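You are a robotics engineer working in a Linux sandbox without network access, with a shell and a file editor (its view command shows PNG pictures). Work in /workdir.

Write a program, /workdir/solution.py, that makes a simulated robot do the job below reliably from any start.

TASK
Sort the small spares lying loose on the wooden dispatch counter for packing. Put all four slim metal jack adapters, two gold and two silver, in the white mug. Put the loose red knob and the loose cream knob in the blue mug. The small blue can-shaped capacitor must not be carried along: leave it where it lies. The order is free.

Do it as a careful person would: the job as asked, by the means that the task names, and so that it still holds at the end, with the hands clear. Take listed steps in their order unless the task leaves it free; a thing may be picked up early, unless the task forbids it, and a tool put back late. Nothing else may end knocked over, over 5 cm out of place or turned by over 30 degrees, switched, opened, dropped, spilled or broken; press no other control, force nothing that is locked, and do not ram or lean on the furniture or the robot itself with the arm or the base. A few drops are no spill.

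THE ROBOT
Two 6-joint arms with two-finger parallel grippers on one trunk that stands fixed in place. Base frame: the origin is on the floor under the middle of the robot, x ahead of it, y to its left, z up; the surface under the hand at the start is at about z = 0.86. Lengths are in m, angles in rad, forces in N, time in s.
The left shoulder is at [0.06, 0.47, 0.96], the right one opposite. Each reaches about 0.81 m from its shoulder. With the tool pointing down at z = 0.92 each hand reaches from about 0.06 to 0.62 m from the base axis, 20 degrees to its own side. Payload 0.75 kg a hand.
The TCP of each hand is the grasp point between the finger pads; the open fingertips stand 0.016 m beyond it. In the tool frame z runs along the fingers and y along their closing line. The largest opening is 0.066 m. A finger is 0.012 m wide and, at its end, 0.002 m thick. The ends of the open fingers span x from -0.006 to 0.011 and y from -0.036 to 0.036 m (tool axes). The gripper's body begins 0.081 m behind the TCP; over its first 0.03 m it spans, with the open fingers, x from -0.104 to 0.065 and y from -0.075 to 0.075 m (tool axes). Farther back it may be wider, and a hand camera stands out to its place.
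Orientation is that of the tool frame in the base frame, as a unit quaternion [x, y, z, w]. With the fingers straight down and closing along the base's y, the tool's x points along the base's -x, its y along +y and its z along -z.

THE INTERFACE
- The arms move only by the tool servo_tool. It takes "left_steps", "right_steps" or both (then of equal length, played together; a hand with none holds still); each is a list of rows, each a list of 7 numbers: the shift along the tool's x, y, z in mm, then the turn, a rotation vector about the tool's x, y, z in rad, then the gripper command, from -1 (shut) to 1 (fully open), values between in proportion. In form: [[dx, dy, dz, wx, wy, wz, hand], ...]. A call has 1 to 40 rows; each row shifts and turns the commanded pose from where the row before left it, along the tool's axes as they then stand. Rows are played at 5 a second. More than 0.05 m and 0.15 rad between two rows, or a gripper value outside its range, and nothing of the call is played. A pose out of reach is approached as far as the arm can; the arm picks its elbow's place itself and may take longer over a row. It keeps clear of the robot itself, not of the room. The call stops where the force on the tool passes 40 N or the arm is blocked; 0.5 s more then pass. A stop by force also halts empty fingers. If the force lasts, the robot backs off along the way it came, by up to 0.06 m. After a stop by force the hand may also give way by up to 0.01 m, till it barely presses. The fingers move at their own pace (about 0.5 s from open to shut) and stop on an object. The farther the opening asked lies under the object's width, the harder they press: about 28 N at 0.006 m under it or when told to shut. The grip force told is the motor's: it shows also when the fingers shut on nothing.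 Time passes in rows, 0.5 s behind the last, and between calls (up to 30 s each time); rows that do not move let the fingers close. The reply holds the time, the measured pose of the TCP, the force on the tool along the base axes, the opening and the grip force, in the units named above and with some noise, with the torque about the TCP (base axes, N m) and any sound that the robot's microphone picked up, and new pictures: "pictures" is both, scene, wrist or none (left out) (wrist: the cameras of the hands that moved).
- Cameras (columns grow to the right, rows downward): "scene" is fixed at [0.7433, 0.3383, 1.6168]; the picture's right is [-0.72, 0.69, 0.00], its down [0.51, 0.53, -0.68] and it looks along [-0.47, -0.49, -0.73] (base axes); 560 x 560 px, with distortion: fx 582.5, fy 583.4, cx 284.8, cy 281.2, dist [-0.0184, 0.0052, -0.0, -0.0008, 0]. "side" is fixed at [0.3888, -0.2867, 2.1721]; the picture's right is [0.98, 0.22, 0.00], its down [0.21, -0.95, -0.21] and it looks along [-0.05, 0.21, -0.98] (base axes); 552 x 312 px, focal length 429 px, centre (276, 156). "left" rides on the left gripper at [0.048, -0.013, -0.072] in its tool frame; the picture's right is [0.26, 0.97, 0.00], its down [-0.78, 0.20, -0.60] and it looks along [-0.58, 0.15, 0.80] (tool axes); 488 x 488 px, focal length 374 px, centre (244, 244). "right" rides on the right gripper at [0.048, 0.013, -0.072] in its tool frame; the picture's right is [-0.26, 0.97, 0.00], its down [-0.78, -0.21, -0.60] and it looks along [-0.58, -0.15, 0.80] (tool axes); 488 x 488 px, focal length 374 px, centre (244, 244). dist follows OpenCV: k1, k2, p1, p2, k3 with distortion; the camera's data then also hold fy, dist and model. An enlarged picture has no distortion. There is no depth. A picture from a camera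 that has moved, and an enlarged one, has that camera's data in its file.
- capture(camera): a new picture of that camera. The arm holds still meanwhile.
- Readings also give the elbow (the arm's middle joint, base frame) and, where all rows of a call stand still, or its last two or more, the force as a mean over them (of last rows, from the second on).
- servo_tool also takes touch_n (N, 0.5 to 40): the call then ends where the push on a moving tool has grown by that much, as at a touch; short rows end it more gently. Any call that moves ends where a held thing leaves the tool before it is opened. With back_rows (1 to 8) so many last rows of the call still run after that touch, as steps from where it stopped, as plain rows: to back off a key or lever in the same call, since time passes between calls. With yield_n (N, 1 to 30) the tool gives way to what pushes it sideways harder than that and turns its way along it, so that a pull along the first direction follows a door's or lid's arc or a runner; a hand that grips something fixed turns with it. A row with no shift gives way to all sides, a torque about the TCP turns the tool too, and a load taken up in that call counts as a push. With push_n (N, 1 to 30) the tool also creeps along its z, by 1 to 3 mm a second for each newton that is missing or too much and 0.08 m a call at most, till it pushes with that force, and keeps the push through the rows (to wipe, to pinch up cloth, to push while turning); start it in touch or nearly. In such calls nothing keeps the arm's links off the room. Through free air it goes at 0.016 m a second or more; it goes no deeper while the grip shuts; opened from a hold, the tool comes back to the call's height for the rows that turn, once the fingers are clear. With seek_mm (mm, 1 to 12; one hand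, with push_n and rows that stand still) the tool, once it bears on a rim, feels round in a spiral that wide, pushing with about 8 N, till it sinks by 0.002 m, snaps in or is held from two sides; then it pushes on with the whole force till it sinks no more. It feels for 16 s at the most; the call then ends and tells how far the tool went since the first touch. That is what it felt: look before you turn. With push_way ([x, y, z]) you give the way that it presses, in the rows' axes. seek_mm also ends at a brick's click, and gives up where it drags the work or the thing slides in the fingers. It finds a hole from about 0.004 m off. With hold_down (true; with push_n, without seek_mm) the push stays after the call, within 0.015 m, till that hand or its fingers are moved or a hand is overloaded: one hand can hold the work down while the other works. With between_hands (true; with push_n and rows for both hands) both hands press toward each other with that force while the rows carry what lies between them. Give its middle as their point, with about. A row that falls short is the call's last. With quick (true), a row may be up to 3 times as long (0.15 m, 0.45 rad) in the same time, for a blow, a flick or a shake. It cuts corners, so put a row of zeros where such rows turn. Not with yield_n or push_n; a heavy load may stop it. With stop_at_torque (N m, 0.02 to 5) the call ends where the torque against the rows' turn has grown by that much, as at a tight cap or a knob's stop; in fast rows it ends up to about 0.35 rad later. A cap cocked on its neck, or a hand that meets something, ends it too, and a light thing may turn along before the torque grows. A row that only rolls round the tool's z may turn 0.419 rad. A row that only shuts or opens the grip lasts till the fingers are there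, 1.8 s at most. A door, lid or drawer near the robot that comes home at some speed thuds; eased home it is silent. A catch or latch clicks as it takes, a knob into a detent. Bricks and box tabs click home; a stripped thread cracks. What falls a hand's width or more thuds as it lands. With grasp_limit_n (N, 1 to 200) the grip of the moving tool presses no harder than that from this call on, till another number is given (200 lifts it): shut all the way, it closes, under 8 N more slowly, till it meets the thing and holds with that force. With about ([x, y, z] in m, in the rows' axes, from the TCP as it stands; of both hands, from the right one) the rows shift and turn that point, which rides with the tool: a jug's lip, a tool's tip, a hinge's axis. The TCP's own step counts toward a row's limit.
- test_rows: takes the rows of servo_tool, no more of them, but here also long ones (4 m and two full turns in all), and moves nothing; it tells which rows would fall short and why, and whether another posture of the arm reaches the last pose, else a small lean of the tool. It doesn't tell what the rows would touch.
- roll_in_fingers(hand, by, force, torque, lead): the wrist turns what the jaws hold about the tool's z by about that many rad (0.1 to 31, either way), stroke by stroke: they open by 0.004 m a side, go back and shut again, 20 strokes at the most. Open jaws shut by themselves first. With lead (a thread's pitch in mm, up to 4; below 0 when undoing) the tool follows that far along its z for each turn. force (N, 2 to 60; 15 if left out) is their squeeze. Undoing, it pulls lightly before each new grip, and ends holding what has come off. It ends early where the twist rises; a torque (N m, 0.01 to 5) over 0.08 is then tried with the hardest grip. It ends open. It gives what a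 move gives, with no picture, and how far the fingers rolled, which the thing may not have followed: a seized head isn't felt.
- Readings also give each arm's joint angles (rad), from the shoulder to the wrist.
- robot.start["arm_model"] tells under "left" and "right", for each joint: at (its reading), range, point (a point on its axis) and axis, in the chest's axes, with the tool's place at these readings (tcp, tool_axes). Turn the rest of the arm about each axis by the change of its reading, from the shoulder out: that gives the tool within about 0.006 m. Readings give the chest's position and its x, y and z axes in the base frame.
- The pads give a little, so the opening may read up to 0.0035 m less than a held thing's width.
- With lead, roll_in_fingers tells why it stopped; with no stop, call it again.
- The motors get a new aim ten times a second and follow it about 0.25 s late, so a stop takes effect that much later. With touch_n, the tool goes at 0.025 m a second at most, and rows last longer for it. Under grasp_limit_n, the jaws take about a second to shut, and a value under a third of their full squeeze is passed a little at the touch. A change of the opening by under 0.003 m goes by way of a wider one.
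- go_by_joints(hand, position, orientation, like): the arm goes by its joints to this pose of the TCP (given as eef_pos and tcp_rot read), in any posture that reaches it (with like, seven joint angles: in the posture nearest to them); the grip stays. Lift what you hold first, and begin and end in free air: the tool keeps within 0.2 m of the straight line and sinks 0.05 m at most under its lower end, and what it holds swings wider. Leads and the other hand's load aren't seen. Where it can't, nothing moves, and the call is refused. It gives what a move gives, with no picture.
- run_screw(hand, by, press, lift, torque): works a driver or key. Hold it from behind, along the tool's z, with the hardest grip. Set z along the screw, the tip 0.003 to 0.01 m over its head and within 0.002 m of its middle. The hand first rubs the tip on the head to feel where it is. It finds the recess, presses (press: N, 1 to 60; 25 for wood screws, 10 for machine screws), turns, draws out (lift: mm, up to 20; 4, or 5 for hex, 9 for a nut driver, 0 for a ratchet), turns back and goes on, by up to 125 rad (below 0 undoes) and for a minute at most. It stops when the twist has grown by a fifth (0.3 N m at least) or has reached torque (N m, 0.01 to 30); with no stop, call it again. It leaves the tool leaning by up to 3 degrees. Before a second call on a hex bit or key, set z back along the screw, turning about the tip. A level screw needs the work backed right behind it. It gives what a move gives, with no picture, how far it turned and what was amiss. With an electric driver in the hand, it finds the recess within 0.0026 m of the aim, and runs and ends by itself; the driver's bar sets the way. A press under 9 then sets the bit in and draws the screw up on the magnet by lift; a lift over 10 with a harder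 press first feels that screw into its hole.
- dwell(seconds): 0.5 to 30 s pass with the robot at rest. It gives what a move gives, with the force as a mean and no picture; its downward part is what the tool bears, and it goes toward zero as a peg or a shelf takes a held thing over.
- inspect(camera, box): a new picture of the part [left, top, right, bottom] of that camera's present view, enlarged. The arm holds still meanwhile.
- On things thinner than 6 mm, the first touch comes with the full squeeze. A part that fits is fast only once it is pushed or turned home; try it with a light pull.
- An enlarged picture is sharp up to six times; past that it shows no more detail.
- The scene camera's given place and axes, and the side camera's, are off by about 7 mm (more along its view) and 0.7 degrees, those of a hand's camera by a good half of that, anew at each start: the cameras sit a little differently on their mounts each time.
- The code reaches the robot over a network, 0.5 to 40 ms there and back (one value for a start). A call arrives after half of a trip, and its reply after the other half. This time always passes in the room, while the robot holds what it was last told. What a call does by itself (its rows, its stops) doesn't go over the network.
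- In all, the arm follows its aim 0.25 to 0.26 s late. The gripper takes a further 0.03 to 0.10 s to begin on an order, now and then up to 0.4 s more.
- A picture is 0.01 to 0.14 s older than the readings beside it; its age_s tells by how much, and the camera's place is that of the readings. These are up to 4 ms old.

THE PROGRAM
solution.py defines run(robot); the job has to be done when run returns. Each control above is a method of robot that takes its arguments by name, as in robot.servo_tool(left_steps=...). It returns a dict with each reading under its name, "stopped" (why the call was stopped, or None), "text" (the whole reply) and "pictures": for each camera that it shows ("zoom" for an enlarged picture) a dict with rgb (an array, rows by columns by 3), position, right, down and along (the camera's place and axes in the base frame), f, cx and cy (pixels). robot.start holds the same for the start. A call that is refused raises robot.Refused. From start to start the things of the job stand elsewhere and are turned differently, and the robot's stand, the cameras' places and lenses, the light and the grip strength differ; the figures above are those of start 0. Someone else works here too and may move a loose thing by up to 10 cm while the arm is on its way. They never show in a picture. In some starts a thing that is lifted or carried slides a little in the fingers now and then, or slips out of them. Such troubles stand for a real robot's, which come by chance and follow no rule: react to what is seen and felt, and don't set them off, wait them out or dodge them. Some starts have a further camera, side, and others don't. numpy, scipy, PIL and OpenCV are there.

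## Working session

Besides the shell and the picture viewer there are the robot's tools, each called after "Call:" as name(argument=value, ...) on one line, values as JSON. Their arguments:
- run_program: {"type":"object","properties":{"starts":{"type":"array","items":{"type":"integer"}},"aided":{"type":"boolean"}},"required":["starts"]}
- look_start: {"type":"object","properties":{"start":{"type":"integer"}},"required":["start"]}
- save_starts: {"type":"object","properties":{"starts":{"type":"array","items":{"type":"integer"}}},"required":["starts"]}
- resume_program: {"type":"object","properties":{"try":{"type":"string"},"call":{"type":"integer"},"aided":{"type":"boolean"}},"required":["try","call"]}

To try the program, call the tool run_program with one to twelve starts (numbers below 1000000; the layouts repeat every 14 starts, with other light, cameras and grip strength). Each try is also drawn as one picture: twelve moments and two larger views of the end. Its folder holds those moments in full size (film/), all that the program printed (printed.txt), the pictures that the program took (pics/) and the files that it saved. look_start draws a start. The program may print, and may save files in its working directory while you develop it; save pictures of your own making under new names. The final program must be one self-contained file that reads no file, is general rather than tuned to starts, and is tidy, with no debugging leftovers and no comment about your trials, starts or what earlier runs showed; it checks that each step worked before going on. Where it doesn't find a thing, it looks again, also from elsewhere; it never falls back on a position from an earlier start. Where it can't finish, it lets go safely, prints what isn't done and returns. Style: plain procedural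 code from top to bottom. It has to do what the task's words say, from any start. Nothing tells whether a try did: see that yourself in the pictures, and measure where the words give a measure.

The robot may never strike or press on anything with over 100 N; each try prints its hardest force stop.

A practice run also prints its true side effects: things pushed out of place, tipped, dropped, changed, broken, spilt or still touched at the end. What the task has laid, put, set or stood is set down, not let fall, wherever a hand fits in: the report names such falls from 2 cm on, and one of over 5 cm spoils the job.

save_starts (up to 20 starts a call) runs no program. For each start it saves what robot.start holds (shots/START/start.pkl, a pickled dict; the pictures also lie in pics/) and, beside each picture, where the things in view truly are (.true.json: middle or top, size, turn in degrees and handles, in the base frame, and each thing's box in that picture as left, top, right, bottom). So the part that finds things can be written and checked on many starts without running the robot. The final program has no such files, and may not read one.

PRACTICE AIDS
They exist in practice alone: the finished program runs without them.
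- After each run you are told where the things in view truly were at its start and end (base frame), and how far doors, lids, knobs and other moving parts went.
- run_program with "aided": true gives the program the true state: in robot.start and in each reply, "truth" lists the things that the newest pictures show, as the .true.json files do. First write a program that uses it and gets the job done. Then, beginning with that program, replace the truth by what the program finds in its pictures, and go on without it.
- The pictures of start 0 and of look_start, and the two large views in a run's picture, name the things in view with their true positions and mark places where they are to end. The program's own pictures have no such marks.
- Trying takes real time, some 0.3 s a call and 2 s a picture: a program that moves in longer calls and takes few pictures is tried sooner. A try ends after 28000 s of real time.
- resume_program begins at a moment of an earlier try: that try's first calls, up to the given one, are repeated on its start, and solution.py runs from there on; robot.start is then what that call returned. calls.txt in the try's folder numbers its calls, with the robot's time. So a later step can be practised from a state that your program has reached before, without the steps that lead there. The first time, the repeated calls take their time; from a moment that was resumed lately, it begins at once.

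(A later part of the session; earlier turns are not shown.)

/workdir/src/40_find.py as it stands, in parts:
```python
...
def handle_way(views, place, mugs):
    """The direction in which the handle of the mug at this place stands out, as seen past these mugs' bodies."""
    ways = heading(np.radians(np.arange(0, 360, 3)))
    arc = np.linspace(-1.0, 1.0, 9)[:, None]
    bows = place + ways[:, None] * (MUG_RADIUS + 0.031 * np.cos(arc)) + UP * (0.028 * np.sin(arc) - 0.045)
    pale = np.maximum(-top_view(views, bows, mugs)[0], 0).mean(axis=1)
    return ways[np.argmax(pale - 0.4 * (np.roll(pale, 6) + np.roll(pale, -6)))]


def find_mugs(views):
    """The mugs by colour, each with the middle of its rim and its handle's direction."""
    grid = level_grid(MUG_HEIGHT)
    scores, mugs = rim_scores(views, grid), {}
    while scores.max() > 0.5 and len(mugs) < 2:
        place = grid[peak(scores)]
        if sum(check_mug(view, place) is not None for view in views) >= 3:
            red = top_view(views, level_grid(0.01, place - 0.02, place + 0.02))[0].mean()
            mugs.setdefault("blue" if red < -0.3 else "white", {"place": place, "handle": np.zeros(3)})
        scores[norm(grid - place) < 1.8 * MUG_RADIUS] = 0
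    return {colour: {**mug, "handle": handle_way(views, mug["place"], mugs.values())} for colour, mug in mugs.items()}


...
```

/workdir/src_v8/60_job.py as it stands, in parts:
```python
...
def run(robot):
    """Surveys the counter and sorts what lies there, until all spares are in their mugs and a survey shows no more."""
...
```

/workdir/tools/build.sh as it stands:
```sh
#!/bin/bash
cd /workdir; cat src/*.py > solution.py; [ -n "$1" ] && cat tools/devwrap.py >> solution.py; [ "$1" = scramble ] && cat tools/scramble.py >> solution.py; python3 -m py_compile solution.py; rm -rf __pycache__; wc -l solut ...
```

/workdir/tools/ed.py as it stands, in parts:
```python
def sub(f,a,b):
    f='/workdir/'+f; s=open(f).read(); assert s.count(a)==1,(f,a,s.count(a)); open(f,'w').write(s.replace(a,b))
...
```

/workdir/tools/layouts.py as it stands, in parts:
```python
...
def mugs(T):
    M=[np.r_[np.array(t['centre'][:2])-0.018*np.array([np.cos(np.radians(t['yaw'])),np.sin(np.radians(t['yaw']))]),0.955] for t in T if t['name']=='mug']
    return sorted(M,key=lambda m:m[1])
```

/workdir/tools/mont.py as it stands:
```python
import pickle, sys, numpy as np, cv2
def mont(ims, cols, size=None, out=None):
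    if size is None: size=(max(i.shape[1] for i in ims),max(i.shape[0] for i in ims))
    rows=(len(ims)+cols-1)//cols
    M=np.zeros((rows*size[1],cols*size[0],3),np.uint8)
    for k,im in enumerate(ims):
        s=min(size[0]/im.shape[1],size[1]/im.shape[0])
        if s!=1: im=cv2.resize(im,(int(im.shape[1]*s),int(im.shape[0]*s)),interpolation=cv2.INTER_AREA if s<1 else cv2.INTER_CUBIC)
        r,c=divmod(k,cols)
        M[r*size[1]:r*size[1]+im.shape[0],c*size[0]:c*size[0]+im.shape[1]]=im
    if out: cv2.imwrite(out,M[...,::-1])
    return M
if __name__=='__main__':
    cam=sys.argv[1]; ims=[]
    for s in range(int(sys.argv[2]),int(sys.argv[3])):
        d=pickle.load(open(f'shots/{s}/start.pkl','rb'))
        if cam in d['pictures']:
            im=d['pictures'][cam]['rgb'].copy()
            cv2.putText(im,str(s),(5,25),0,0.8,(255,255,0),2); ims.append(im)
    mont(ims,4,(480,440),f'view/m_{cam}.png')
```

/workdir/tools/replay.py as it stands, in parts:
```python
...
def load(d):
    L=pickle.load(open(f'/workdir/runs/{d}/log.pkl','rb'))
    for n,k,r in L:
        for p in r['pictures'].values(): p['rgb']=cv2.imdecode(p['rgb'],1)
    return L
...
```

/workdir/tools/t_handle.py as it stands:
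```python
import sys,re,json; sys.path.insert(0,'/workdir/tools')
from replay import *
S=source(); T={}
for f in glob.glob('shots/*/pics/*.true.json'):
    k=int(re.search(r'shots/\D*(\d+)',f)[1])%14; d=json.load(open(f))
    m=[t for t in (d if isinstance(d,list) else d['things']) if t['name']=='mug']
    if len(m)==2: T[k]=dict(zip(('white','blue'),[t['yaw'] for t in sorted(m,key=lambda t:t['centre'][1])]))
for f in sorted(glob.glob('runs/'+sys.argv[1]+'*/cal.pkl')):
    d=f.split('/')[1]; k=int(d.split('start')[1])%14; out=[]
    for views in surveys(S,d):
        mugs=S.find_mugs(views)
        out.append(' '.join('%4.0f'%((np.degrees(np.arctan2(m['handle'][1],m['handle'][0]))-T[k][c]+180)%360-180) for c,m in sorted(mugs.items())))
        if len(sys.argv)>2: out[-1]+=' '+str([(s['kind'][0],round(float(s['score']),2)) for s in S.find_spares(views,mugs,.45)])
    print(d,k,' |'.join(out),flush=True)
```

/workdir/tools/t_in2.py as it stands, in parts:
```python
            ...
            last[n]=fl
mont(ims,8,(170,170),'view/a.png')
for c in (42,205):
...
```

```bash
cd /workdir && python3 - <<'E'
import sys; sys.path.insert(0,'tools')
from ed import *
sub('src/40_find.py','''    return {colour: {**mug, "handle": handle_way(views, mug["place"], mugs.values())} for colour, mug in mugs.items()}
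''','''    for colour in sorted(mugs):     # the blue handle first, so that it isn't taken for the white one
        mugs[colour]["handle"] = handle_way(views, mugs[colour]["place"], mugs.values())
    return mugs
''')
sub('src/40_find.py',"as seen past these mugs' bodies.","as seen past these mugs.")
E
(timeout 500 python3 tools/t_handle.py 019_start290 x; timeout 200 python3 tools/t_handle.py 017_start239 x) > /tmp/h_a.txt & timeout 500 python3 tools/t_handle.py '01[59]' > /tmp/h_b.txt; wait; cat /tmp/h_a.txt; cat /tmp/h_015.txt /tmp/h_019.txt | diff - /tmp/h_b.txt; python3 tools/rows.py 019_start291 160 164 | cut -c1-170; python3 tools/rows.py 019_start295 90 94 | cut -c1-170; grep find_spares runs/019_start295/dev.txt | cut -c1-220
```

```text
019_start290 10   -3    2 [('a', 0.89), ('k', 0.87), ('a', 0.85), ('a', 0.81), ('a', 0.77), ('k', 0.72)] |  -3    5 [('a', 0.91), ('k', 0.86), ('a', 0.85), ('a', 0.81), ('a', 0.77), ('k', 0.68)] |  -3    8 [('a', 0.49)] |  -3    8 [] |  -3    5 []
017_start239 1    6   -1 [('a', 0.84), ('k', 0.82), ('k', 0.82), ('a', 0.81), ('a', 0.76), ('a', 0.76)] |   3    2 [('k', 0.86), ('a', 0.83), ('a', 0.83), ('a', 0.82), ('k', 0.81), ('a', 0.73)] |   6    2 []
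160 1 [-0.1 -0.2  3.4] -0.21 [ 0.3326 -0.2132  0.8783] [1.5, 1.2, 7.1] 0.0259 0.1 None
161 4 [0. 0. 0.] -1.0 [ 0.3325 -0.2141  0.8777] [0.2, -0.2, 7.3] 0.0112 32.7 None
162 10 [   7.4    3.9 -146.6] -1.0 [ 0.3308 -0.2142  0.9861] [2.2, 0.7, 5.8] 0.0 24.8 stopped in row 10 (right hand)
163 2 [  2.7   0.1 -38.4] -1.0 [ 0.3301 -0.2151  1.0109] [-3.8, -2.4, -6.8] 0.0 24.9 None
164 4 [0. 0. 0.] -0.21 [ 0.3306 -0.2148  1.0119] [-1.9, -2.4, -6.4] 0.0262 0.1 None
90 1 [-0.3  0.2  1.5] -0.21 [ 0.4768 -0.2091  0.8749] [-11.6, -10.8, 3.1] 0.0265 0.8 None
91 4 [0. 0. 0.] -1.0 [ 0.4769 -0.2092  0.8749] [-6.2, -5.3, 4.6] 0.0114 26.9 None
92 10 [  71.3   -9.5 -127.7] -1.0 [ 0.4778 -0.2092  0.9865] [9.5, 8.7, 6.4] 0.0 19.3 stopped in row 10 (right hand)
93 2 [ 17.7  -0.8 -29.8] -1.0 [ 0.4754 -0.2098  1.0177] [-20.0, -18.3, -9.1] 0.0 19.1 None
94 4 [0. 0. 0.] -0.21 [ 0.4751 -0.2101  1.0209] [-21.9, -20.0, -9.8] 0.0259 0.0 None
[30 t=58.9] find_spares knob(553,45,0)0.83 knob(371,3,0)0.81 adapter(473,-225,-90)0.81 adapter(390,-256,29)0.79 adapter(474,-320,-165)0.78 adapter(327,-197,50)0.76
[124 t=243.5] find_spares adapter(468,-225,-90)0.84 adapter(326,-197,50)0.84 adapter(390,-256,29)0.83 adapter(474,-320,-165)0.76
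[245 t=472.9] find_spares 
```

```bash
cd /workdir && tools/build.sh; awk 'length>120{print FILENAME": "FNR}' solution.py; tail -c 200 solution.py | cat -A | tail -3; grep -nE "open\(|pickle|truth|import |print\(|#" solution.py | cut -c1-170; python3 -m pyflakes solution.py 2>&1 | head; python3 - <<'E'
import ast,re
s=open('/workdir/solution.py').read(); t=ast.parse(s)
names=[n.name for n in t.body if isinstance(n,ast.FunctionDef)]+[x.id for n in t.body if isinstance(n,ast.Assign) for x in n.targets]
print('unused',[n for n in names if len(re.findall(r'\b'+n+r'\b',s))<2])
print('triple blank', s.count('\n\n\n\n'), 'trailing ws', len(re.findall(r' +\n',s)))
E
```

```text
1011 solution.py
        count = max(count, on_map(job, kind))$
        if count:$
            print(f"Not done: {count} {kind}(s) not seen to arrive in the {KINDS[kind]['mug']} mug.")$
9:import cv2
10:import numpy as np
11:from scipy import ndimage, optimize, spatial, stats
12:from scipy.spatial.transform import Rotation
15:AREA_LOW = np.array([0.26, -0.52])      # the part of the counter that is mapped
17:FARTHEST_PICK = 0.67                    # along x
18:CELL = 0.001                            # of the maps made of it
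23:SAFE_Z = COUNTER_Z + MUG_HEIGHT + 0.04  # hand and load travel above this
25:# The outline of a mug's handle: outward from the mug's axis and down from its rim.
29:MAX_IDLE_SURVEYS = 5                    # in a row, with no spare put away
31:# Each kind's number and mug, and the heights of its grip point and of the fingertips over the counter.
32:# Then the fingers' gap on the way down, just before the grip, in the grip and for letting go.
40:JOINTS = [0, 1, 3, 4, 5, 6]             # the third joint reading is a dummy
41:HAND_LENGTH = 0.2                       # from the wrist to the TCP
42:REACH = 0.585                           # from the shoulder to the wrist, with the elbow still bent
43:TIP = 0.016                             # from the TCP to the fingertips
44:GRIP = np.array([0.003, 0.0, 0.011])    # where a small thing sits between the fingertips
47:MAX_COST = 45                           # dearer plans are too cramped to try
48:PASS_ON_COST = 4                        # of laying a spare down for the other hand
49:HOVER = 0.022                           # the last part of the way down, which is taken in small steps
50:FRICTION = 7.0                          # the joints' friction reads as this upward force on a freely sinking hand
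54:# The fingers' rail, the camera, its bracket and the motor: ranges along the tool's x, y and z.
58:# How far off these may be: the arm's and the wrist's joints, the foot's place and axes, the camera's place and axes.
61:# Where the left hand looks from, mirrored for the right one: x, y, z, tilt and roll in degrees.
67:# ---------------------------------------------------------------- geometry
248:# ---------------------------------------------------------------- pictures
351:# ---------------------------------------------------------------- calibration
411:# ---------------------------------------------------------------- finding things
465:    for colour in sorted(mugs):     # the blue handle first, so that it isn't taken for the white one
484:def footprint(kind, way):
494:    if np.percentile(red + yellow, 20) < -0.77:     # the blue capacitor
513:        inside = footprint(*shape)
523:        points = grid[cell] + STENCIL[footprint(kind, way)]
564:# ---------------------------------------------------------------- planning
628:    upward = UP - frames[:, 2:, 1] * frames[:, :, 1]    # keeps the spare midway between the fingers
694:# ---------------------------------------------------------------- moving
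823:# ---------------------------------------------------------------- looking and checking
890:# ---------------------------------------------------------------- the job
912:    body = footprint(spare["kind"], spare["way"]) & (norm(STENCIL) < 0.014)
969:    if holds(job, arm):     # the mug is gone from its place and may stand anywhere near it
1011:            print(f"Not done: {count} {kind}(s) not seen to arrive in the {KINDS[kind]['mug']} mug.")
python3.13: No module named pyflakes
unused ['run']
triple blank 0 trailing ws 0
```

Call:
run_program(starts=[308,309,310,311,312,313,314,315,316,317])

```text
start 308: the program ran to its end; ended at 623 s after 320 calls; force stops 0; side effects: none; picture: runs/020_start308/film.png
truly, at the start (base frame, m): jack adapter middle [0.43, -0.134, 0.866], turned -72.0 degrees; mug middle [0.584, -0.12, 0.907], turned 27.0 degrees; jack adapter middle [0.49, -0.082, 0.866], turned 175.0 degrees; jack adapter middle [0.343, -0.263, 0.866], turned -100.0 degrees; jack adapter middle [0.33, -0.041, 0.866], turned 46.0 degrees; spare knob middle [0.459, 0.014, 0.869], turned -90.0 degrees; mug middle [0.58, 0.047, 0.907], turned -45.0 degrees; spare knob middle [0.428, 0.113, 0.869], turned -27.0 degrees; capacitor middle [0.365, 0.083, 0.869], turned 17.0 degrees; rubber stamp middle [0.41, 0.23, 0.896], turned 90.0 degrees; tape box middle [0.43, -0.388, 0.87], turned 94.0 degrees; scale tare button middle [0.584, 0.25, 0.909], slid to -0.0 (shut 0.0, open 0.004); ink pad middle [0.41, 0.37, 0.866], turned 93.0 degrees
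truly, at the end (base frame, m): jack adapter middle [0.559, -0.119, 0.875], turned 120.0 degrees; mug middle [0.584, -0.12, 0.907], turned 27.0 degrees; jack adapter middle [0.564, -0.139, 0.873], turned -86.0 degrees; jack adapter middle [0.562, -0.127, 0.886], turned -33.0 degrees; jack adapter middle [0.571, -0.126, 0.876], turned 126.0 degrees; spare knob middle [0.562, 0.073, 0.876], turned -87.0 degrees; mug middle [0.58, 0.047, 0.907], turned -45.0 degrees; spare knob middle [0.574, 0.045, 0.876], turned -72.0 degrees; capacitor middle [0.365, 0.083, 0.869], turned 17.0 degrees; tape box middle [0.43, -0.388, 0.87], turned 94.0 degrees; ink pad middle [0.41, 0.37, 0.866], turned 93.0 degrees; compact disc case middle [0.43, -0.67, 0.865], turned 100.0 degrees; wrapper power switch middle [0.537, -0.56, 0.899], turned to -0.0 degrees (shut 0.0, open 38.0); wrapper seal button middle [0.546, -0.62, 0.903], slid to -0.0 (shut 0.0, open 0.004); rubber stamp middle [0.41, 0.23, 0.896], turned 90.0 degrees; scale tare button middle [0.584, 0.25, 0.909], slid to -0.0 (shut 0.0, open 0.004)
truly, parts that move: scale tare button slides from 0 (shut) to 4 (open) mm: -0 at the start, -0 to -0 on the way, -0 at the end; top label drawer slides from 0 (shut) to 368 (open) mm: 0 at the start, 0 to 0 on the way, 0 at the end; rewinder feed reel turns from 0 (shut) to 360 (open) degrees: 0 at the start, 0 to 0 on the way, 0 at the end; rewinder crank turns from 0 (shut) to 360 (open) degrees: 0 at the start, 0 to 0 on the way, 0 at the end; top shirt drawer slides from 0 (shut) to 368 (open) mm: 0 at the start, 0 to 0 on the way, 0 at the end; shrink wrapper hood turns from 0 (shut) to 70 (open) degrees: -0 at the start, -0 to -0 on the way, -0 at the end; wrapper power switch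 turns from 0 (shut) to 38 (open) degrees: -0 at the start, -0 to -0 on the way, -0 at the end; wrapper seal button slides from 0 (shut) to 4 (open) mm: -0 at the start, -0 to -0 on the way, -0 at the end

start 309: the program ran to its end; ended at 379 s after 201 calls; force stops 0; side effects: none; picture: runs/020_start309/film.png
truly, at the start (base frame, m): jack adapter middle [0.479, -0.24, 0.866], turned -1.0 degrees; mug middle [0.579, -0.242, 0.907], turned 31.0 degrees; jack adapter middle [0.467, -0.321, 0.866], turned -76.0 degrees; jack adapter middle [0.41, -0.247, 0.866], turned 121.0 degrees; jack adapter middle [0.343, -0.184, 0.866], turned 140.0 degrees; spare knob middle [0.377, 0.003, 0.869], turned 51.0 degrees; mug middle [0.556, -0.08, 0.907], turned -45.0 degrees; spare knob middle [0.559, 0.045, 0.869], turned -57.0 degrees; capacitor middle [0.436, -0.086, 0.869], turned 137.0 degrees; ink pad middle [0.41, 0.37, 0.866], turned 93.0 degrees; dispatch card middle [0.41, 0.65, 0.86], turned 90.0 degrees; rubber stamp middle [0.41, 0.23, 0.896], turned 90.0 degrees; tape box middle [0.43, -0.464, 0.87], turned 94.0 degrees; scale tare button middle [0.584, 0.25, 0.909], slid to -0.0 (shut 0.0, open 0.004)
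truly, at the end (base frame, m): jack adapter middle [0.555, -0.242, 0.886], turned -55.0 degrees; mug middle [0.579, -0.242, 0.907], turned 31.0 degrees; jack adapter middle [0.56, -0.24, 0.873], turned -73.0 degrees; jack adapter middle [0.562, -0.26, 0.873], turned -93.0 degrees; jack adapter middle [0.571, -0.254, 0.883], turned 129.0 degrees; spare knob middle [0.528, -0.063, 0.878], turned 14.0 degrees; mug middle [0.556, -0.08, 0.907], turned -45.0 degrees; spare knob middle [0.547, -0.082, 0.878], turned 43.0 degrees; capacitor middle [0.436, -0.086, 0.869], turned 137.0 degrees; tape box middle [0.43, -0.464, 0.87], turned 94.0 degrees; ink pad middle [0.41, 0.37, 0.866], turned 93.0 degrees; dispatch card middle [0.41, 0.65, 0.86], turned 90.0 degrees; compact disc case middle [0.43, -0.67, 0.865], turned 100.0 degrees; wrapper power switch middle [0.537, -0.56, 0.899], turned to -0.0 degrees (shut 0.0, open 38.0); wrapper seal button middle [0.546, -0.62, 0.903], slid to -0.0 (shut 0.0, open 0.004); rubber stamp middle [0.41, 0.23, 0.896], turned 90.0 degrees
truly, parts that move: scale tare button slides from 0 (shut) to 4 (open) mm: -0 at the start, -0 to -0 on the way, -0 at the end; wrapper power switch turns from 0 (shut) to 38 (open) degrees: -0 at the start, -0 to -0 on the way, -0 at the end; top label drawer slides from 0 (shut) to 368 (open) mm: 0 at the start, 0 to 0 on the way, 0 at the end; printer print button slides from 0 (shut) to 4 (open) mm: -0 at the start, -0 to -0 on the way, -0 at the end; rewinder feed reel turns from 0 (shut) to 360 (open) degrees: 0 at the start, 0 to 0 on the way, 0 at the end; top shirt drawer slides from 0 (shut) to 368 (open) mm: 0 at the start, 0 to 0 on the way, 0 at the end; rewinder crank turns from 0 (shut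) to 360 (open) degrees: 0 at the start, 0 to 0 on the way, 0 at the end; shrink wrapper hood turns from 0 (shut) to 70 (open) degrees: -0 at the start, -0 to -0 on the way, -0 at the end

start 310: the program ran to its end; ended at 393 s after 215 calls; force stops 0; side effects: none; picture: runs/020_start310/film.png
truly, at the start (base frame, m): jack adapter middle [0.396, -0.045, 0.866], turned -45.0 degrees; mug middle [0.549, -0.267, 0.907], turned 159.0 degrees; jack adapter middle [0.404, -0.235, 0.866], turned 86.0 degrees; jack adapter middle [0.429, -0.316, 0.866], turned 98.0 degrees; jack adapter middle [0.454, -0.169, 0.866], turned -122.0 degrees; spare knob middle [0.522, -0.14, 0.869], turned 137.0 degrees; mug middle [0.549, 0.058, 0.907], turned -85.0 degrees; spare knob middle [0.473, 0.04, 0.869], turned 172.0 degrees; capacitor middle [0.324, 0.093, 0.869], turned 149.0 degrees; ink pad middle [0.41, 0.37, 0.866], turned 93.0 degrees; dispatch card middle [0.41, 0.65, 0.86], turned 90.0 degrees; rubber stamp middle [0.41, 0.23, 0.896], turned 90.0 degrees; scale tare button middle [0.584, 0.25, 0.909], slid to -0.0 (shut 0.0, open 0.004); tape box middle [0.43, -0.44, 0.87], turned 94.0 degrees; printer print button middle [0.715, 0.635, 0.974], slid to -0.0 (shut 0.0, open 0.004); parcel scale middle [0.71, 0.35, 0.887], turned -90.0 degrees
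truly, at the end (base frame, m): jack adapter middle [0.566, -0.271, 0.873], turned -62.0 degrees; mug middle [0.549, -0.267, 0.907], turned 159.0 degrees; jack adapter middle [0.569, -0.278, 0.883], turned -78.0 degrees; jack adapter middle [0.554, -0.267, 0.882], turned 10.0 degrees; jack adapter middle [0.568, -0.285, 0.873], turned -76.0 degrees; spare knob middle [0.548, 0.056, 0.878], turned -137.0 degrees; mug middle [0.549, 0.058, 0.907], turned -85.0 degrees; spare knob middle [0.547, 0.084, 0.876], turned 133.0 degrees; capacitor middle [0.324, 0.093, 0.869], turned 149.0 degrees; tape box middle [0.43, -0.44, 0.87], turned 94.0 degrees; ink pad middle [0.41, 0.37, 0.866], turned 93.0 degrees; compact disc case middle [0.43, -0.67, 0.865], turned 100.0 degrees; wrapper power switch middle [0.537, -0.56, 0.899], turned to -0.0 degrees (shut 0.0, open 38.0); wrapper seal button middle [0.546, -0.62, 0.903], slid to -0.0 (shut 0.0, open 0.004); rubber stamp middle [0.41, 0.23, 0.896], turned 90.0 degrees; scale tare button middle [0.584, 0.25, 0.909], slid to -0.0 (shut 0.0, open 0.004)
truly, parts that move: scale tare button slides from 0 (shut) to 4 (open) mm: -0 at the start, -0 to -0 on the way, -0 at the end; printer print button slides from 0 (shut) to 4 (open) mm: -0 at the start, -0 to -0 on the way, -0 at the end; top label drawer slides from 0 (shut) to 368 (open) mm: 0 at the start, 0 to 0 on the way, 0 at the end; rewinder feed reel turns from 0 (shut) to 360 (open) degrees: 0 at the start, 0 to 0 on the way, 0 at the end; rewinder crank turns from 0 (shut) to 360 (open) degrees: 0 at the start, 0 to 0 on the way, 0 at the end; top shirt drawer slides from 0 (shut) to 368 (open) mm: 0 at the start, 0 to 0 on the way, 0 at the end; shrink wrapper hood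 turns from 0 (shut) to 70 (open) degrees: -0 at the start, -0 to -0 on the way, -0 at the end; wrapper power switch turns from 0 (shut) to 38 (open) degrees: -0 at the start, -0 to -0 on the way, -0 at the end

start 311: the program ran to its end; ended at 374 s after 196 calls; force stops 0; side effects: none; picture: runs/020_start311/film.png
truly, at the start (base frame, m): jack adapter middle [0.349, -0.144, 0.866], turned 41.0 degrees; mug middle [0.57, -0.25, 0.907], turned 96.0 degrees; jack adapter middle [0.35, -0.295, 0.866], turned 107.0 degrees; jack adapter middle [0.353, -0.226, 0.866], turned 90.0 degrees; jack adapter middle [0.397, -0.061, 0.866], turned 135.0 degrees; spare knob middle [0.436, -0.201, 0.869], turned -14.0 degrees; mug middle [0.576, -0.068, 0.907], turned 2.0 degrees; spare knob middle [0.464, -0.028, 0.869], turned 54.0 degrees; capacitor middle [0.368, 0.014, 0.869], turned 97.0 degrees; ink pad middle [0.41, 0.37, 0.866], turned 93.0 degrees; dispatch card middle [0.41, 0.65, 0.86], turned 90.0 degrees; tape box middle [0.43, -0.425, 0.87], turned 94.0 degrees; rubber stamp middle [0.41, 0.23, 0.896], turned 90.0 degrees; scale tare button middle [0.584, 0.25, 0.909], slid to -0.0 (shut 0.0, open 0.004)
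truly, at the end (base frame, m): jack adapter middle [0.566, -0.258, 0.873], turned 139.0 degrees; mug middle [0.57, -0.25, 0.907], turned 96.0 degrees; jack adapter middle [0.574, -0.276, 0.886], turned -145.0 degrees; jack adapter middle [0.574, -0.266, 0.878], turned -93.0 degrees; jack adapter middle [0.564, -0.278, 0.876], turned 38.0 degrees; spare knob middle [0.544, -0.062, 0.878], turned 101.0 degrees; mug middle [0.576, -0.068, 0.907], turned 2.0 degrees; spare knob middle [0.571, -0.056, 0.876], turned 72.0 degrees; capacitor middle [0.368, 0.014, 0.869], turned 97.0 degrees; tape box middle [0.43, -0.425, 0.87], turned 94.0 degrees; ink pad middle [0.41, 0.37, 0.866], turned 93.0 degrees; dispatch card middle [0.41, 0.65, 0.86], turned 90.0 degrees; compact disc case middle [0.43, -0.67, 0.865], turned 100.0 degrees; wrapper power switch middle [0.537, -0.56, 0.899], turned to -0.0 degrees (shut 0.0, open 38.0); wrapper seal button middle [0.546, -0.62, 0.903], slid to -0.0 (shut 0.0, open 0.004); rubber stamp middle [0.41, 0.23, 0.896], turned 90.0 degrees
truly, parts that move: scale tare button slides from 0 (shut) to 4 (open) mm: -0 at the start, -0 to -0 on the way, -0 at the end; top label drawer slides from 0 (shut) to 368 (open) mm: 0 at the start, 0 to 0 on the way, 0 at the end; rewinder feed reel turns from 0 (shut) to 360 (open) degrees: 0 at the start, 0 to 0 on the way, 0 at the end; rewinder crank turns from 0 (shut) to 360 (open) degrees: 0 at the start, 0 to 0 on the way, 0 at the end; shrink wrapper hood turns from 0 (shut) to 70 (open) degrees: -0 at the start, -0 to -0 on the way, -0 at the end; top shirt drawer slides from 0 (shut) to 368 (open) mm: 0 at the start, 0 to 0 on the way, 0 at the end; wrapper power switch turns from 0 (shut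) to 38 (open) degrees: -0 at the start, -0 to -0 on the way, -0 at the end; wrapper seal button slides from 0 (shut) to 4 (open) mm: -0 at the start, -0 to -0 on the way, -0 at the end

start 312: the program ran to its end; ended at 379 s after 204 calls; force stops 0; side effects: none; picture: runs/020_start312/film.png
truly, at the start (base frame, m): jack adapter middle [0.453, -0.157, 0.866], turned 29.0 degrees; mug middle [0.571, -0.243, 0.907], turned 0.0 degrees; jack adapter middle [0.395, -0.163, 0.866], turned -17.0 degrees; jack adapter middle [0.468, -0.214, 0.866], turned 69.0 degrees; jack adapter middle [0.331, -0.245, 0.866], turned -171.0 degrees; spare knob middle [0.347, -0.088, 0.869], turned 49.0 degrees; mug middle [0.573, 0.047, 0.907], turned -35.0 degrees; spare knob middle [0.467, 0.091, 0.869], turned -129.0 degrees; capacitor middle [0.34, 0.078, 0.869], turned 159.0 degrees; tape box middle [0.43, -0.453, 0.87], turned 94.0 degrees; ink pad middle [0.41, 0.37, 0.866], turned 93.0 degrees; dispatch card middle [0.41, 0.65, 0.86], turned 90.0 degrees; rubber stamp middle [0.41, 0.23, 0.896], turned 90.0 degrees; wrapper power switch middle [0.537, -0.56, 0.899], turned to -0.0 degrees (shut 0.0, open 38.0); rewinder crank middle [0.736, -0.31, 1.015], turned to 0.0 degrees (shut 0.0, open 360.0); compact disc case middle [0.43, -0.67, 0.865], turned 100.0 degrees
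truly, at the end (base frame, m): jack adapter middle [0.541, -0.24, 0.877], turned 161.0 degrees; mug middle [0.571, -0.243, 0.907], turned 0.0 degrees; jack adapter middle [0.56, -0.247, 0.887], turned -82.0 degrees; jack adapter middle [0.554, -0.25, 0.873], turned -87.0 degrees; jack adapter middle [0.554, -0.238, 0.88], turned -48.0 degrees; spare knob middle [0.557, 0.058, 0.876], turned 65.0 degrees; mug middle [0.573, 0.047, 0.907], turned -35.0 degrees; spare knob middle [0.569, 0.037, 0.879], turned -158.0 degrees; capacitor middle [0.34, 0.078, 0.869], turned 159.0 degrees; tape box middle [0.43, -0.453, 0.87], turned 94.0 degrees; ink pad middle [0.41, 0.37, 0.866], turned 93.0 degrees; compact disc case middle [0.43, -0.67, 0.865], turned 100.0 degrees; wrapper power switch middle [0.537, -0.56, 0.899], turned to -0.0 degrees (shut 0.0, open 38.0); wrapper seal button middle [0.546, -0.62, 0.903], slid to -0.0 (shut 0.0, open 0.004); rubber stamp middle [0.41, 0.23, 0.896], turned 90.0 degrees; scale tare button middle [0.584, 0.25, 0.909], slid to -0.0 (shut 0.0, open 0.004)
truly, parts that move: wrapper power switch turns from 0 (shut) to 38 (open) degrees: -0 at the start, -0 to -0 on the way, -0 at the end; rewinder crank turns from 0 (shut) to 360 (open) degrees: 0 at the start, 0 to 0 on the way, 0 at the end; top label drawer slides from 0 (shut) to 368 (open) mm: 0 at the start, 0 to 0 on the way, 0 at the end; printer print button slides from 0 (shut) to 4 (open) mm: -0 at the start, -0 to -0 on the way, -0 at the end; scale tare button slides from 0 (shut) to 4 (open) mm: -0 at the start, -0 to -0 on the way, -0 at the end; rewinder feed reel turns from 0 (shut) to 360 (open) degrees: 0 at the start, 0 to 0 on the way, 0 at the end; top shirt drawer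 slides from 0 (shut) to 368 (open) mm: 0 at the start, 0 to 0 on the way, 0 at the end; shrink wrapper hood turns from 0 (shut) to 70 (open) degrees: -0 at the start, -0 to -0 on the way, -0 at the end

start 313: the program ran to its end; ended at 464 s after 241 calls; force stops 0; side effects: none; picture: runs/020_start313/film.png
truly, at the start (base frame, m): jack adapter middle [0.373, -0.196, 0.866], turned 119.0 degrees; mug middle [0.57, -0.293, 0.907], turned -90.0 degrees; jack adapter middle [0.42, -0.301, 0.866], turned 61.0 degrees; jack adapter middle [0.336, -0.286, 0.866], turned 144.0 degrees; jack adapter middle [0.394, -0.07, 0.866], turned 33.0 degrees; spare knob middle [0.444, -0.157, 0.869], turned -60.0 degrees; mug middle [0.565, 0.031, 0.907], turned 147.0 degrees; spare knob middle [0.424, 0.099, 0.869], turned -147.0 degrees; capacitor middle [0.4, 0.01, 0.869], turned 30.0 degrees; ink pad middle [0.41, 0.37, 0.866], turned 93.0 degrees; dispatch card middle [0.41, 0.65, 0.86], turned 90.0 degrees; rubber stamp middle [0.41, 0.23, 0.896], turned 90.0 degrees; scale tare button middle [0.584, 0.25, 0.909], slid to -0.0 (shut 0.0, open 0.004); printer print button middle [0.715, 0.635, 0.974], slid to -0.0 (shut 0.0, open 0.004); tape box middle [0.43, -0.472, 0.87], turned 94.0 degrees; parcel scale middle [0.71, 0.35, 0.887], turned -90.0 degrees
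truly, at the end (base frame, m): jack adapter middle [0.56, -0.282, 0.873], turned -123.0 degrees; mug middle [0.57, -0.293, 0.907], turned -90.0 degrees; jack adapter middle [0.571, -0.275, 0.875], turned -132.0 degrees; jack adapter middle [0.572, -0.263, 0.874], turned -105.0 degrees; jack adapter middle [0.57, -0.27, 0.886], turned -43.0 degrees; spare knob middle [0.57, 0.036, 0.876], turned -51.0 degrees; mug middle [0.565, 0.031, 0.907], turned 147.0 degrees; spare knob middle [0.592, 0.006, 0.876], turned -116.0 degrees; capacitor middle [0.4, 0.01, 0.869], turned 30.0 degrees; tape box middle [0.43, -0.472, 0.87], turned 94.0 degrees; ink pad middle [0.41, 0.37, 0.866], turned 93.0 degrees; dispatch card middle [0.41, 0.65, 0.86], turned 90.0 degrees; compact disc case middle [0.43, -0.67, 0.865], turned 100.0 degrees; wrapper power switch middle [0.537, -0.56, 0.899], turned to -0.0 degrees (shut 0.0, open 38.0); rubber stamp middle [0.41, 0.23, 0.896], turned 90.0 degrees; wrapper seal button middle [0.546, -0.62, 0.903], slid to -0.0 (shut 0.0, open 0.004)
truly, parts that move: scale tare button slides from 0 (shut) to 4 (open) mm: -0 at the start, -0 to -0 on the way, -0 at the end; printer print button slides from 0 (shut) to 4 (open) mm: -0 at the start, -0 to -0 on the way, -0 at the end; wrapper power switch turns from 0 (shut) to 38 (open) degrees: -0 at the start, -0 to -0 on the way, -0 at the end; top label drawer slides from 0 (shut) to 368 (open) mm: 0 at the start, 0 to 0 on the way, 0 at the end; rewinder feed reel turns from 0 (shut) to 360 (open) degrees: 0 at the start, 0 to 0 on the way, 0 at the end; top shirt drawer slides from 0 (shut) to 368 (open) mm: 0 at the start, 0 to 0 on the way, 0 at the end; rewinder crank turns from 0 (shut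) to 360 (open) degrees: 0 at the start, 0 to 0 on the way, 0 at the end; shrink wrapper hood turns from 0 (shut) to 70 (open) degrees: -0 at the start, -0 to -0 on the way, -0 at the end

start 314: the program ran to its end; ended at 380 s after 204 calls; force stops 0; side effects: none; picture: runs/020_start314/film.png
truly, at the start (base frame, m): jack adapter middle [0.471, -0.192, 0.866], turned -25.0 degrees; mug middle [0.554, -0.213, 0.907], turned 105.0 degrees; jack adapter middle [0.361, -0.33, 0.866], turned -18.0 degrees; jack adapter middle [0.334, -0.234, 0.866], turned -178.0 degrees; jack adapter middle [0.384, -0.103, 0.866], turned 166.0 degrees; spare knob middle [0.475, -0.04, 0.869], turned -40.0 degrees; mug middle [0.576, -0.052, 0.907], turned -38.0 degrees; spare knob middle [0.428, 0.124, 0.869], turned -115.0 degrees; capacitor middle [0.42, 0.033, 0.869], turned 113.0 degrees; ink pad middle [0.41, 0.37, 0.866], turned 93.0 degrees; dispatch card middle [0.41, 0.65, 0.86], turned 90.0 degrees; rubber stamp middle [0.41, 0.23, 0.896], turned 90.0 degrees; printer print button middle [0.715, 0.635, 0.974], slid to -0.0 (shut 0.0, open 0.004); tape box middle [0.43, -0.479, 0.87], turned 94.0 degrees; parcel scale middle [0.71, 0.35, 0.887], turned -90.0 degrees; printer label knob middle [0.715, 0.698, 0.979], turned to 0.0 degrees (shut 0.0, open 60.0)
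truly, at the end (base frame, m): jack adapter middle [0.552, -0.22, 0.873], turned -61.0 degrees; mug middle [0.554, -0.213, 0.907], turned 105.0 degrees; jack adapter middle [0.56, -0.242, 0.873], turned -81.0 degrees; jack adapter middle [0.561, -0.236, 0.884], turned -73.0 degrees; jack adapter middle [0.561, -0.229, 0.873], turned 112.0 degrees; spare knob middle [0.577, -0.027, 0.878], turned -45.0 degrees; mug middle [0.576, -0.052, 0.907], turned -38.0 degrees; spare knob middle [0.551, -0.051, 0.876], turned -31.0 degrees; capacitor middle [0.42, 0.033, 0.869], turned 113.0 degrees; tape box middle [0.43, -0.479, 0.87], turned 94.0 degrees; ink pad middle [0.41, 0.37, 0.866], turned 93.0 degrees; dispatch card middle [0.41, 0.65, 0.86], turned 90.0 degrees; compact disc case middle [0.43, -0.67, 0.865], turned 100.0 degrees; wrapper power switch middle [0.537, -0.56, 0.899], turned to -0.0 degrees (shut 0.0, open 38.0); wrapper seal button middle [0.546, -0.62, 0.903], slid to -0.0 (shut 0.0, open 0.004); rubber stamp middle [0.41, 0.23, 0.896], turned 90.0 degrees
truly, parts that move: printer print button slides from 0 (shut) to 4 (open) mm: -0 at the start, -0 to -0 on the way, -0 at the end; printer label knob turns from 0 (shut) to 60 (open) degrees: 0 at the start, 0 to 0 on the way, 0 at the end; top label drawer slides from 0 (shut) to 368 (open) mm: 0 at the start, 0 to 0 on the way, 0 at the end; scale tare button slides from 0 (shut) to 4 (open) mm: -0 at the start, -0 to -0 on the way, -0 at the end; rewinder feed reel turns from 0 (shut) to 360 (open) degrees: 0 at the start, 0 to 0 on the way, 0 at the end; rewinder crank turns from 0 (shut) to 360 (open) degrees: 0 at the start, 0 to 0 on the way, 0 at the end; top shirt drawer slides from 0 (shut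) to 368 (open) mm: 0 at the start, 0 to 0 on the way, 0 at the end; shrink wrapper hood turns from 0 (shut) to 70 (open) degrees: -0 at the start, -0 to -0 on the way, -0 at the end

start 315: the program ran to its end; ended at 433 s after 227 calls; force stops 0; side effects: none; picture: runs/020_start315/film.png
truly, at the start (base frame, m): jack adapter middle [0.54, -0.124, 0.866], turned -61.0 degrees; mug middle [0.62, -0.19, 0.907], turned -90.0 degrees; jack adapter middle [0.455, -0.155, 0.866], turned -112.0 degrees; jack adapter middle [0.388, -0.158, 0.866], turned 144.0 degrees; jack adapter middle [0.379, -0.031, 0.866], turned 160.0 degrees; spare knob middle [0.437, 0.117, 0.869], turned 122.0 degrees; mug middle [0.547, -0.007, 0.907], turned -8.0 degrees; spare knob middle [0.38, 0.121, 0.869], turned 175.0 degrees; capacitor middle [0.442, -0.006, 0.869], turned -37.0 degrees; rubber stamp middle [0.46, 0.18, 0.896], turned 90.0 degrees; ink pad middle [0.46, 0.32, 0.866], turned 93.0 degrees; tape box middle [0.48, -0.369, 0.87], turned 94.0 degrees; scale tare button middle [0.634, 0.2, 0.909], slid to -0.0 (shut 0.0, open 0.004)
truly, at the end (base frame, m): jack adapter middle [0.611, -0.238, 0.873], turned -132.0 degrees; mug middle [0.604, -0.261, 0.907], turned -93.0 degrees; jack adapter middle [0.611, -0.244, 0.886], turned 103.0 degrees; jack adapter middle [0.599, -0.247, 0.873], turned -125.0 degrees; jack adapter middle [0.617, -0.221, 0.896], turned -31.0 degrees; spare knob middle [0.538, -0.021, 0.876], turned -173.0 degrees; mug middle [0.547, -0.007, 0.907], turned -8.0 degrees; spare knob middle [0.539, 0.003, 0.876], turned 113.0 degrees; capacitor middle [0.442, -0.006, 0.869], turned -37.0 degrees; dispatch card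 middle [0.46, 0.6, 0.86], turned 90.0 degrees; tape box middle [0.48, -0.369, 0.87], turned 94.0 degrees; ink pad middle [0.46, 0.32, 0.866], turned 93.0 degrees; compact disc case middle [0.48, -0.72, 0.865], turned 100.0 degrees; wrapper power switch middle [0.587, -0.61, 0.899], turned to -0.0 degrees (shut 0.0, open 38.0); wrapper seal button middle [0.596, -0.67, 0.903], slid to -0.0 (shut 0.0, open 0.004); rubber stamp middle [0.46, 0.18, 0.896], turned 90.0 degrees
truly, parts that move: scale tare button slides from 0 (shut) to 4 (open) mm: -0 at the start, -0 to -0 on the way, -0 at the end; printer print button slides from 0 (shut) to 4 (open) mm: -0 at the start, -0 to -0 on the way, -0 at the end; rewinder feed reel turns from 0 (shut) to 360 (open) degrees: 0 at the start, 0 to 0 on the way, 0 at the end; wrapper power switch turns from 0 (shut) to 38 (open) degrees: -0 at the start, -0 to -0 on the way, -0 at the end; top shirt drawer slides from 0 (shut) to 368 (open) mm: 0 at the start, 0 to 0 on the way, 0 at the end; rewinder crank turns from 0 (shut) to 360 (open) degrees: 0 at the start, 0 to 0 on the way, 0 at the end; shrink wrapper hood turns from 0 (shut) to 70 (open) degrees: -0 at the start, -0 to -0 on the way, -0 at the end; mailer cupboard door turns from 0 (shut) to 105 (open) degrees: 0 at the start, 0 to 0 on the way, 0 at the end

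start 316: the program ran to its end; ended at 367 s after 200 calls; force stops 0; side effects: none; picture: runs/020_start316/film.png
truly, at the start (base frame, m): jack adapter middle [0.579, -0.041, 0.866], turned 29.0 degrees; mug middle [0.613, -0.168, 0.907], turned -90.0 degrees; jack adapter middle [0.507, -0.125, 0.866], turned 177.0 degrees; jack adapter middle [0.34, -0.114, 0.866], turned -8.0 degrees; jack adapter middle [0.397, -0.013, 0.866], turned -114.0 degrees; spare knob middle [0.486, -0.055, 0.869], turned 163.0 degrees; mug middle [0.613, 0.068, 0.907], turned 90.0 degrees; spare knob middle [0.471, 0.113, 0.869], turned -141.0 degrees; capacitor middle [0.326, 0.14, 0.869], turned 178.0 degrees; rubber stamp middle [0.41, 0.23, 0.896], turned 90.0 degrees; tape box middle [0.473, -0.346, 0.87], turned 94.0 degrees; ink pad middle [0.41, 0.37, 0.866], turned 93.0 degrees; scale tare button middle [0.584, 0.25, 0.909], slid to -0.0 (shut 0.0, open 0.004)
truly, at the end (base frame, m): jack adapter middle [0.601, -0.154, 0.877], turned 14.0 degrees; mug middle [0.613, -0.168, 0.907], turned -90.0 degrees; jack adapter middle [0.612, -0.16, 0.881], turned 88.0 degrees; jack adapter middle [0.616, -0.15, 0.873], turned -47.0 degrees; jack adapter middle [0.609, -0.147, 0.884], turned 26.0 degrees; spare knob middle [0.619, 0.046, 0.876], turned -177.0 degrees; mug middle [0.613, 0.068, 0.907], turned 90.0 degrees; spare knob middle [0.622, 0.05, 0.894], turned -107.0 degrees; capacitor middle [0.326, 0.14, 0.869], turned 178.0 degrees; ink pad middle [0.41, 0.37, 0.866], turned 93.0 degrees; compact disc case middle [0.43, -0.67, 0.865], turned 100.0 degrees; tape box middle [0.473, -0.346, 0.87], turned 94.0 degrees; wrapper power switch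 middle [0.537, -0.56, 0.899], turned to -0.0 degrees (shut 0.0, open 38.0); wrapper seal button middle [0.546, -0.62, 0.903], slid to -0.0 (shut 0.0, open 0.004); rubber stamp middle [0.41, 0.23, 0.896], turned 90.0 degrees; scale tare button middle [0.584, 0.25, 0.909], slid to -0.0 (shut 0.0, open 0.004)
truly, parts that move: scale tare button slides from 0 (shut) to 4 (open) mm: -0 at the start, -0 to -0 on the way, -0 at the end; wrapper power switch turns from 0 (shut) to 38 (open) degrees: -0 at the start, -0 to -0 on the way, -0 at the end; wrapper seal button slides from 0 (shut) to 4 (open) mm: -0 at the start, -0 to -0 on the way, -0 at the end; rewinder feed reel turns from 0 (shut) to 360 (open) degrees: 0 at the start, 0 to 0 on the way, 0 at the end; top shirt drawer slides from 0 (shut) to 368 (open) mm: 0 at the start, 0 to 0 on the way, 0 at the end; rewinder crank turns from 0 (shut) to 360 (open) degrees: 0 at the start, 0 to 0 on the way, 0 at the end; shrink wrapper hood turns from 0 (shut) to 70 (open) degrees: -0 at the start, -0 to -0 on the way, -0 at the end

start 317: the program ran to its end; ended at 365 s after 209 calls; force stops 0; side effects: none; picture: runs/020_start317/film.png
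truly, at the start (base frame, m): jack adapter middle [0.397, -0.034, 0.866], turned -2.0 degrees; mug middle [0.572, -0.176, 0.907], turned 121.0 degrees; jack adapter middle [0.47, -0.286, 0.866], turned -101.0 degrees; jack adapter middle [0.338, -0.185, 0.866], turned 92.0 degrees; jack adapter middle [0.383, -0.122, 0.866], turned -152.0 degrees; spare knob middle [0.463, -0.18, 0.869], turned -67.0 degrees; mug middle [0.561, 0.055, 0.907], turned 97.0 degrees; spare knob middle [0.325, -0.037, 0.869], turned -165.0 degrees; capacitor middle [0.375, 0.035, 0.869], turned -44.0 degrees; ink pad middle [0.41, 0.37, 0.866], turned 93.0 degrees; tape box middle [0.43, -0.414, 0.87], turned 94.0 degrees; dispatch card middle [0.41, 0.65, 0.86], turned 90.0 degrees; rubber stamp middle [0.41, 0.23, 0.896], turned 90.0 degrees; scale tare button middle [0.584, 0.25, 0.909], slid to -0.0 (shut 0.0, open 0.004); printer print button middle [0.715, 0.635, 0.974], slid to -0.0 (shut 0.0, open 0.004); parcel scale middle [0.71, 0.35, 0.887], turned -90.0 degrees
truly, at the end (base frame, m): jack adapter middle [0.573, -0.182, 0.873], turned 125.0 degrees; mug middle [0.572, -0.176, 0.907], turned 121.0 degrees; jack adapter middle [0.59, -0.196, 0.887], turned 154.0 degrees; jack adapter middle [0.576, -0.194, 0.882], turned -27.0 degrees; jack adapter middle [0.585, -0.194, 0.873], turned 107.0 degrees; spare knob middle [0.572, 0.054, 0.876], turned -71.0 degrees; mug middle [0.561, 0.055, 0.907], turned 97.0 degrees; spare knob middle [0.553, 0.043, 0.878], turned 142.0 degrees; capacitor middle [0.375, 0.035, 0.869], turned -44.0 degrees; tape box middle [0.43, -0.414, 0.87], turned 94.0 degrees; ink pad middle [0.41, 0.37, 0.866], turned 93.0 degrees; dispatch card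 middle [0.41, 0.65, 0.86], turned 90.0 degrees; compact disc case middle [0.43, -0.67, 0.865], turned 100.0 degrees; wrapper power switch middle [0.537, -0.56, 0.899], turned to -0.0 degrees (shut 0.0, open 38.0); wrapper seal button middle [0.546, -0.62, 0.903], slid to -0.0 (shut 0.0, open 0.004); rubber stamp middle [0.41, 0.23, 0.896], turned 90.0 degrees
truly, parts that move: scale tare button slides from 0 (shut) to 4 (open) mm: -0 at the start, -0 to -0 on the way, -0 at the end; printer print button slides from 0 (shut) to 4 (open) mm: -0 at the start, -0 to -0 on the way, -0 at the end; top label drawer slides from 0 (shut) to 368 (open) mm: 0 at the start, 0 to 0 on the way, 0 at the end; rewinder feed reel turns from 0 (shut) to 360 (open) degrees: 0 at the start, 0 to 0 on the way, 0 at the end; rewinder crank turns from 0 (shut) to 360 (open) degrees: 0 at the start, 0 to 0 on the way, 0 at the end; top shirt drawer slides from 0 (shut) to 368 (open) mm: 0 at the start, 0 to 0 on the way, 0 at the end; shrink wrapper hood turns from 0 (shut) to 70 (open) degrees: -0 at the start, -0 to -0 on the way, -0 at the end; mailer cupboard door turns from 0 (shut) to 105 (open) degrees: 0 at the start, 0 to 0 on the way, 0 at the end
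```

```bash
cd /workdir && cp solution.py final_020.py.txt; cat runs/020_*/printed.txt | head; ls runs/020_start308 runs/020_start308/pics | head -20; ls runs/020_start308/pics | wc -l; cat $(ls runs/020_start308/pics/*.json | sed -n 20p); echo; grep -v "servo_tool$\|capture$" runs/020_*/calls.txt | head
```

```text
runs/020_start308:
calls.txt
film
film.png
pics
printed.txt
solution.py

runs/020_start308/pics:
000_left.json
000_left.png
000_right.json
000_right.png
000_scene.json
000_scene.png
000_side.json
000_side.png
004_left.json
004_left.png
006_left.json
224
{"position": [0.4558, -0.1314, 0.9743], "right": [-0.9069, 0.3657, -0.2095], "down": [0.2158, 0.8298, 0.5146], "along": [0.3621, 0.4215, -0.8314], "f": 373.6, "cx": 244.0, "cy": 244.0, "age_s": 0.086}
```

```bash
cd /workdir && cat > tools/story.py <<'E'
import sys,glob,json,re,numpy as np,cv2; sys.path.insert(0,'/workdir/tools')
from mont import mont
# story.py n run... : the n pictures before each further survey of a final-build run
ims=[]; n=int(sys.argv[1])
for d in sys.argv[2:]:
    F=[f for f in sorted(glob.glob(f'runs/{d}/pics/*.json')) if '/000_' not in f]
    P=[np.array(json.load(open(f))['position']) for f in F]
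    st=[i for i in range(len(F)-13) if all('left' in f for f in F[i:i+7]) and all('right' in f for f in F[i+7:i+14]) and P[i][1]>.25 and P[i+7][1]<-.25]
    print(d,'surveys at',[F[i].split('/')[-1][:3] for i in st])
    for i in st[1:-1]:
        for f in F[i-n:i]:
            im=cv2.imread(f[:-4]+'png')[...,::-1]; im=(255*(im/255.)**.75).astype('u1').copy(); cv2.putText(im,d[9:]+':'+f.split('/')[-1][:3],(4,34),0,1.3,(255,255,0),3); ims.append(im)
if ims: mont(ims,n,(260,260),'view/a.png')
E
python3 tools/story.py 4 $(cd runs; ls -d 020_*)
```

```text
020_start308 surveys at ['004', '138', '184', '272', '333']
020_start309 surveys at ['004', '205']
020_start310 surveys at ['004', '219']
020_start311 surveys at ['004', '199']
020_start312 surveys at ['004', '207']
020_start313 surveys at ['004', '189', '248']
020_start314 surveys at ['004', '209']
020_start315 surveys at ['004', '045', '233']
020_start316 surveys at ['004', '203']
020_start317 surveys at ['004', '212']
```

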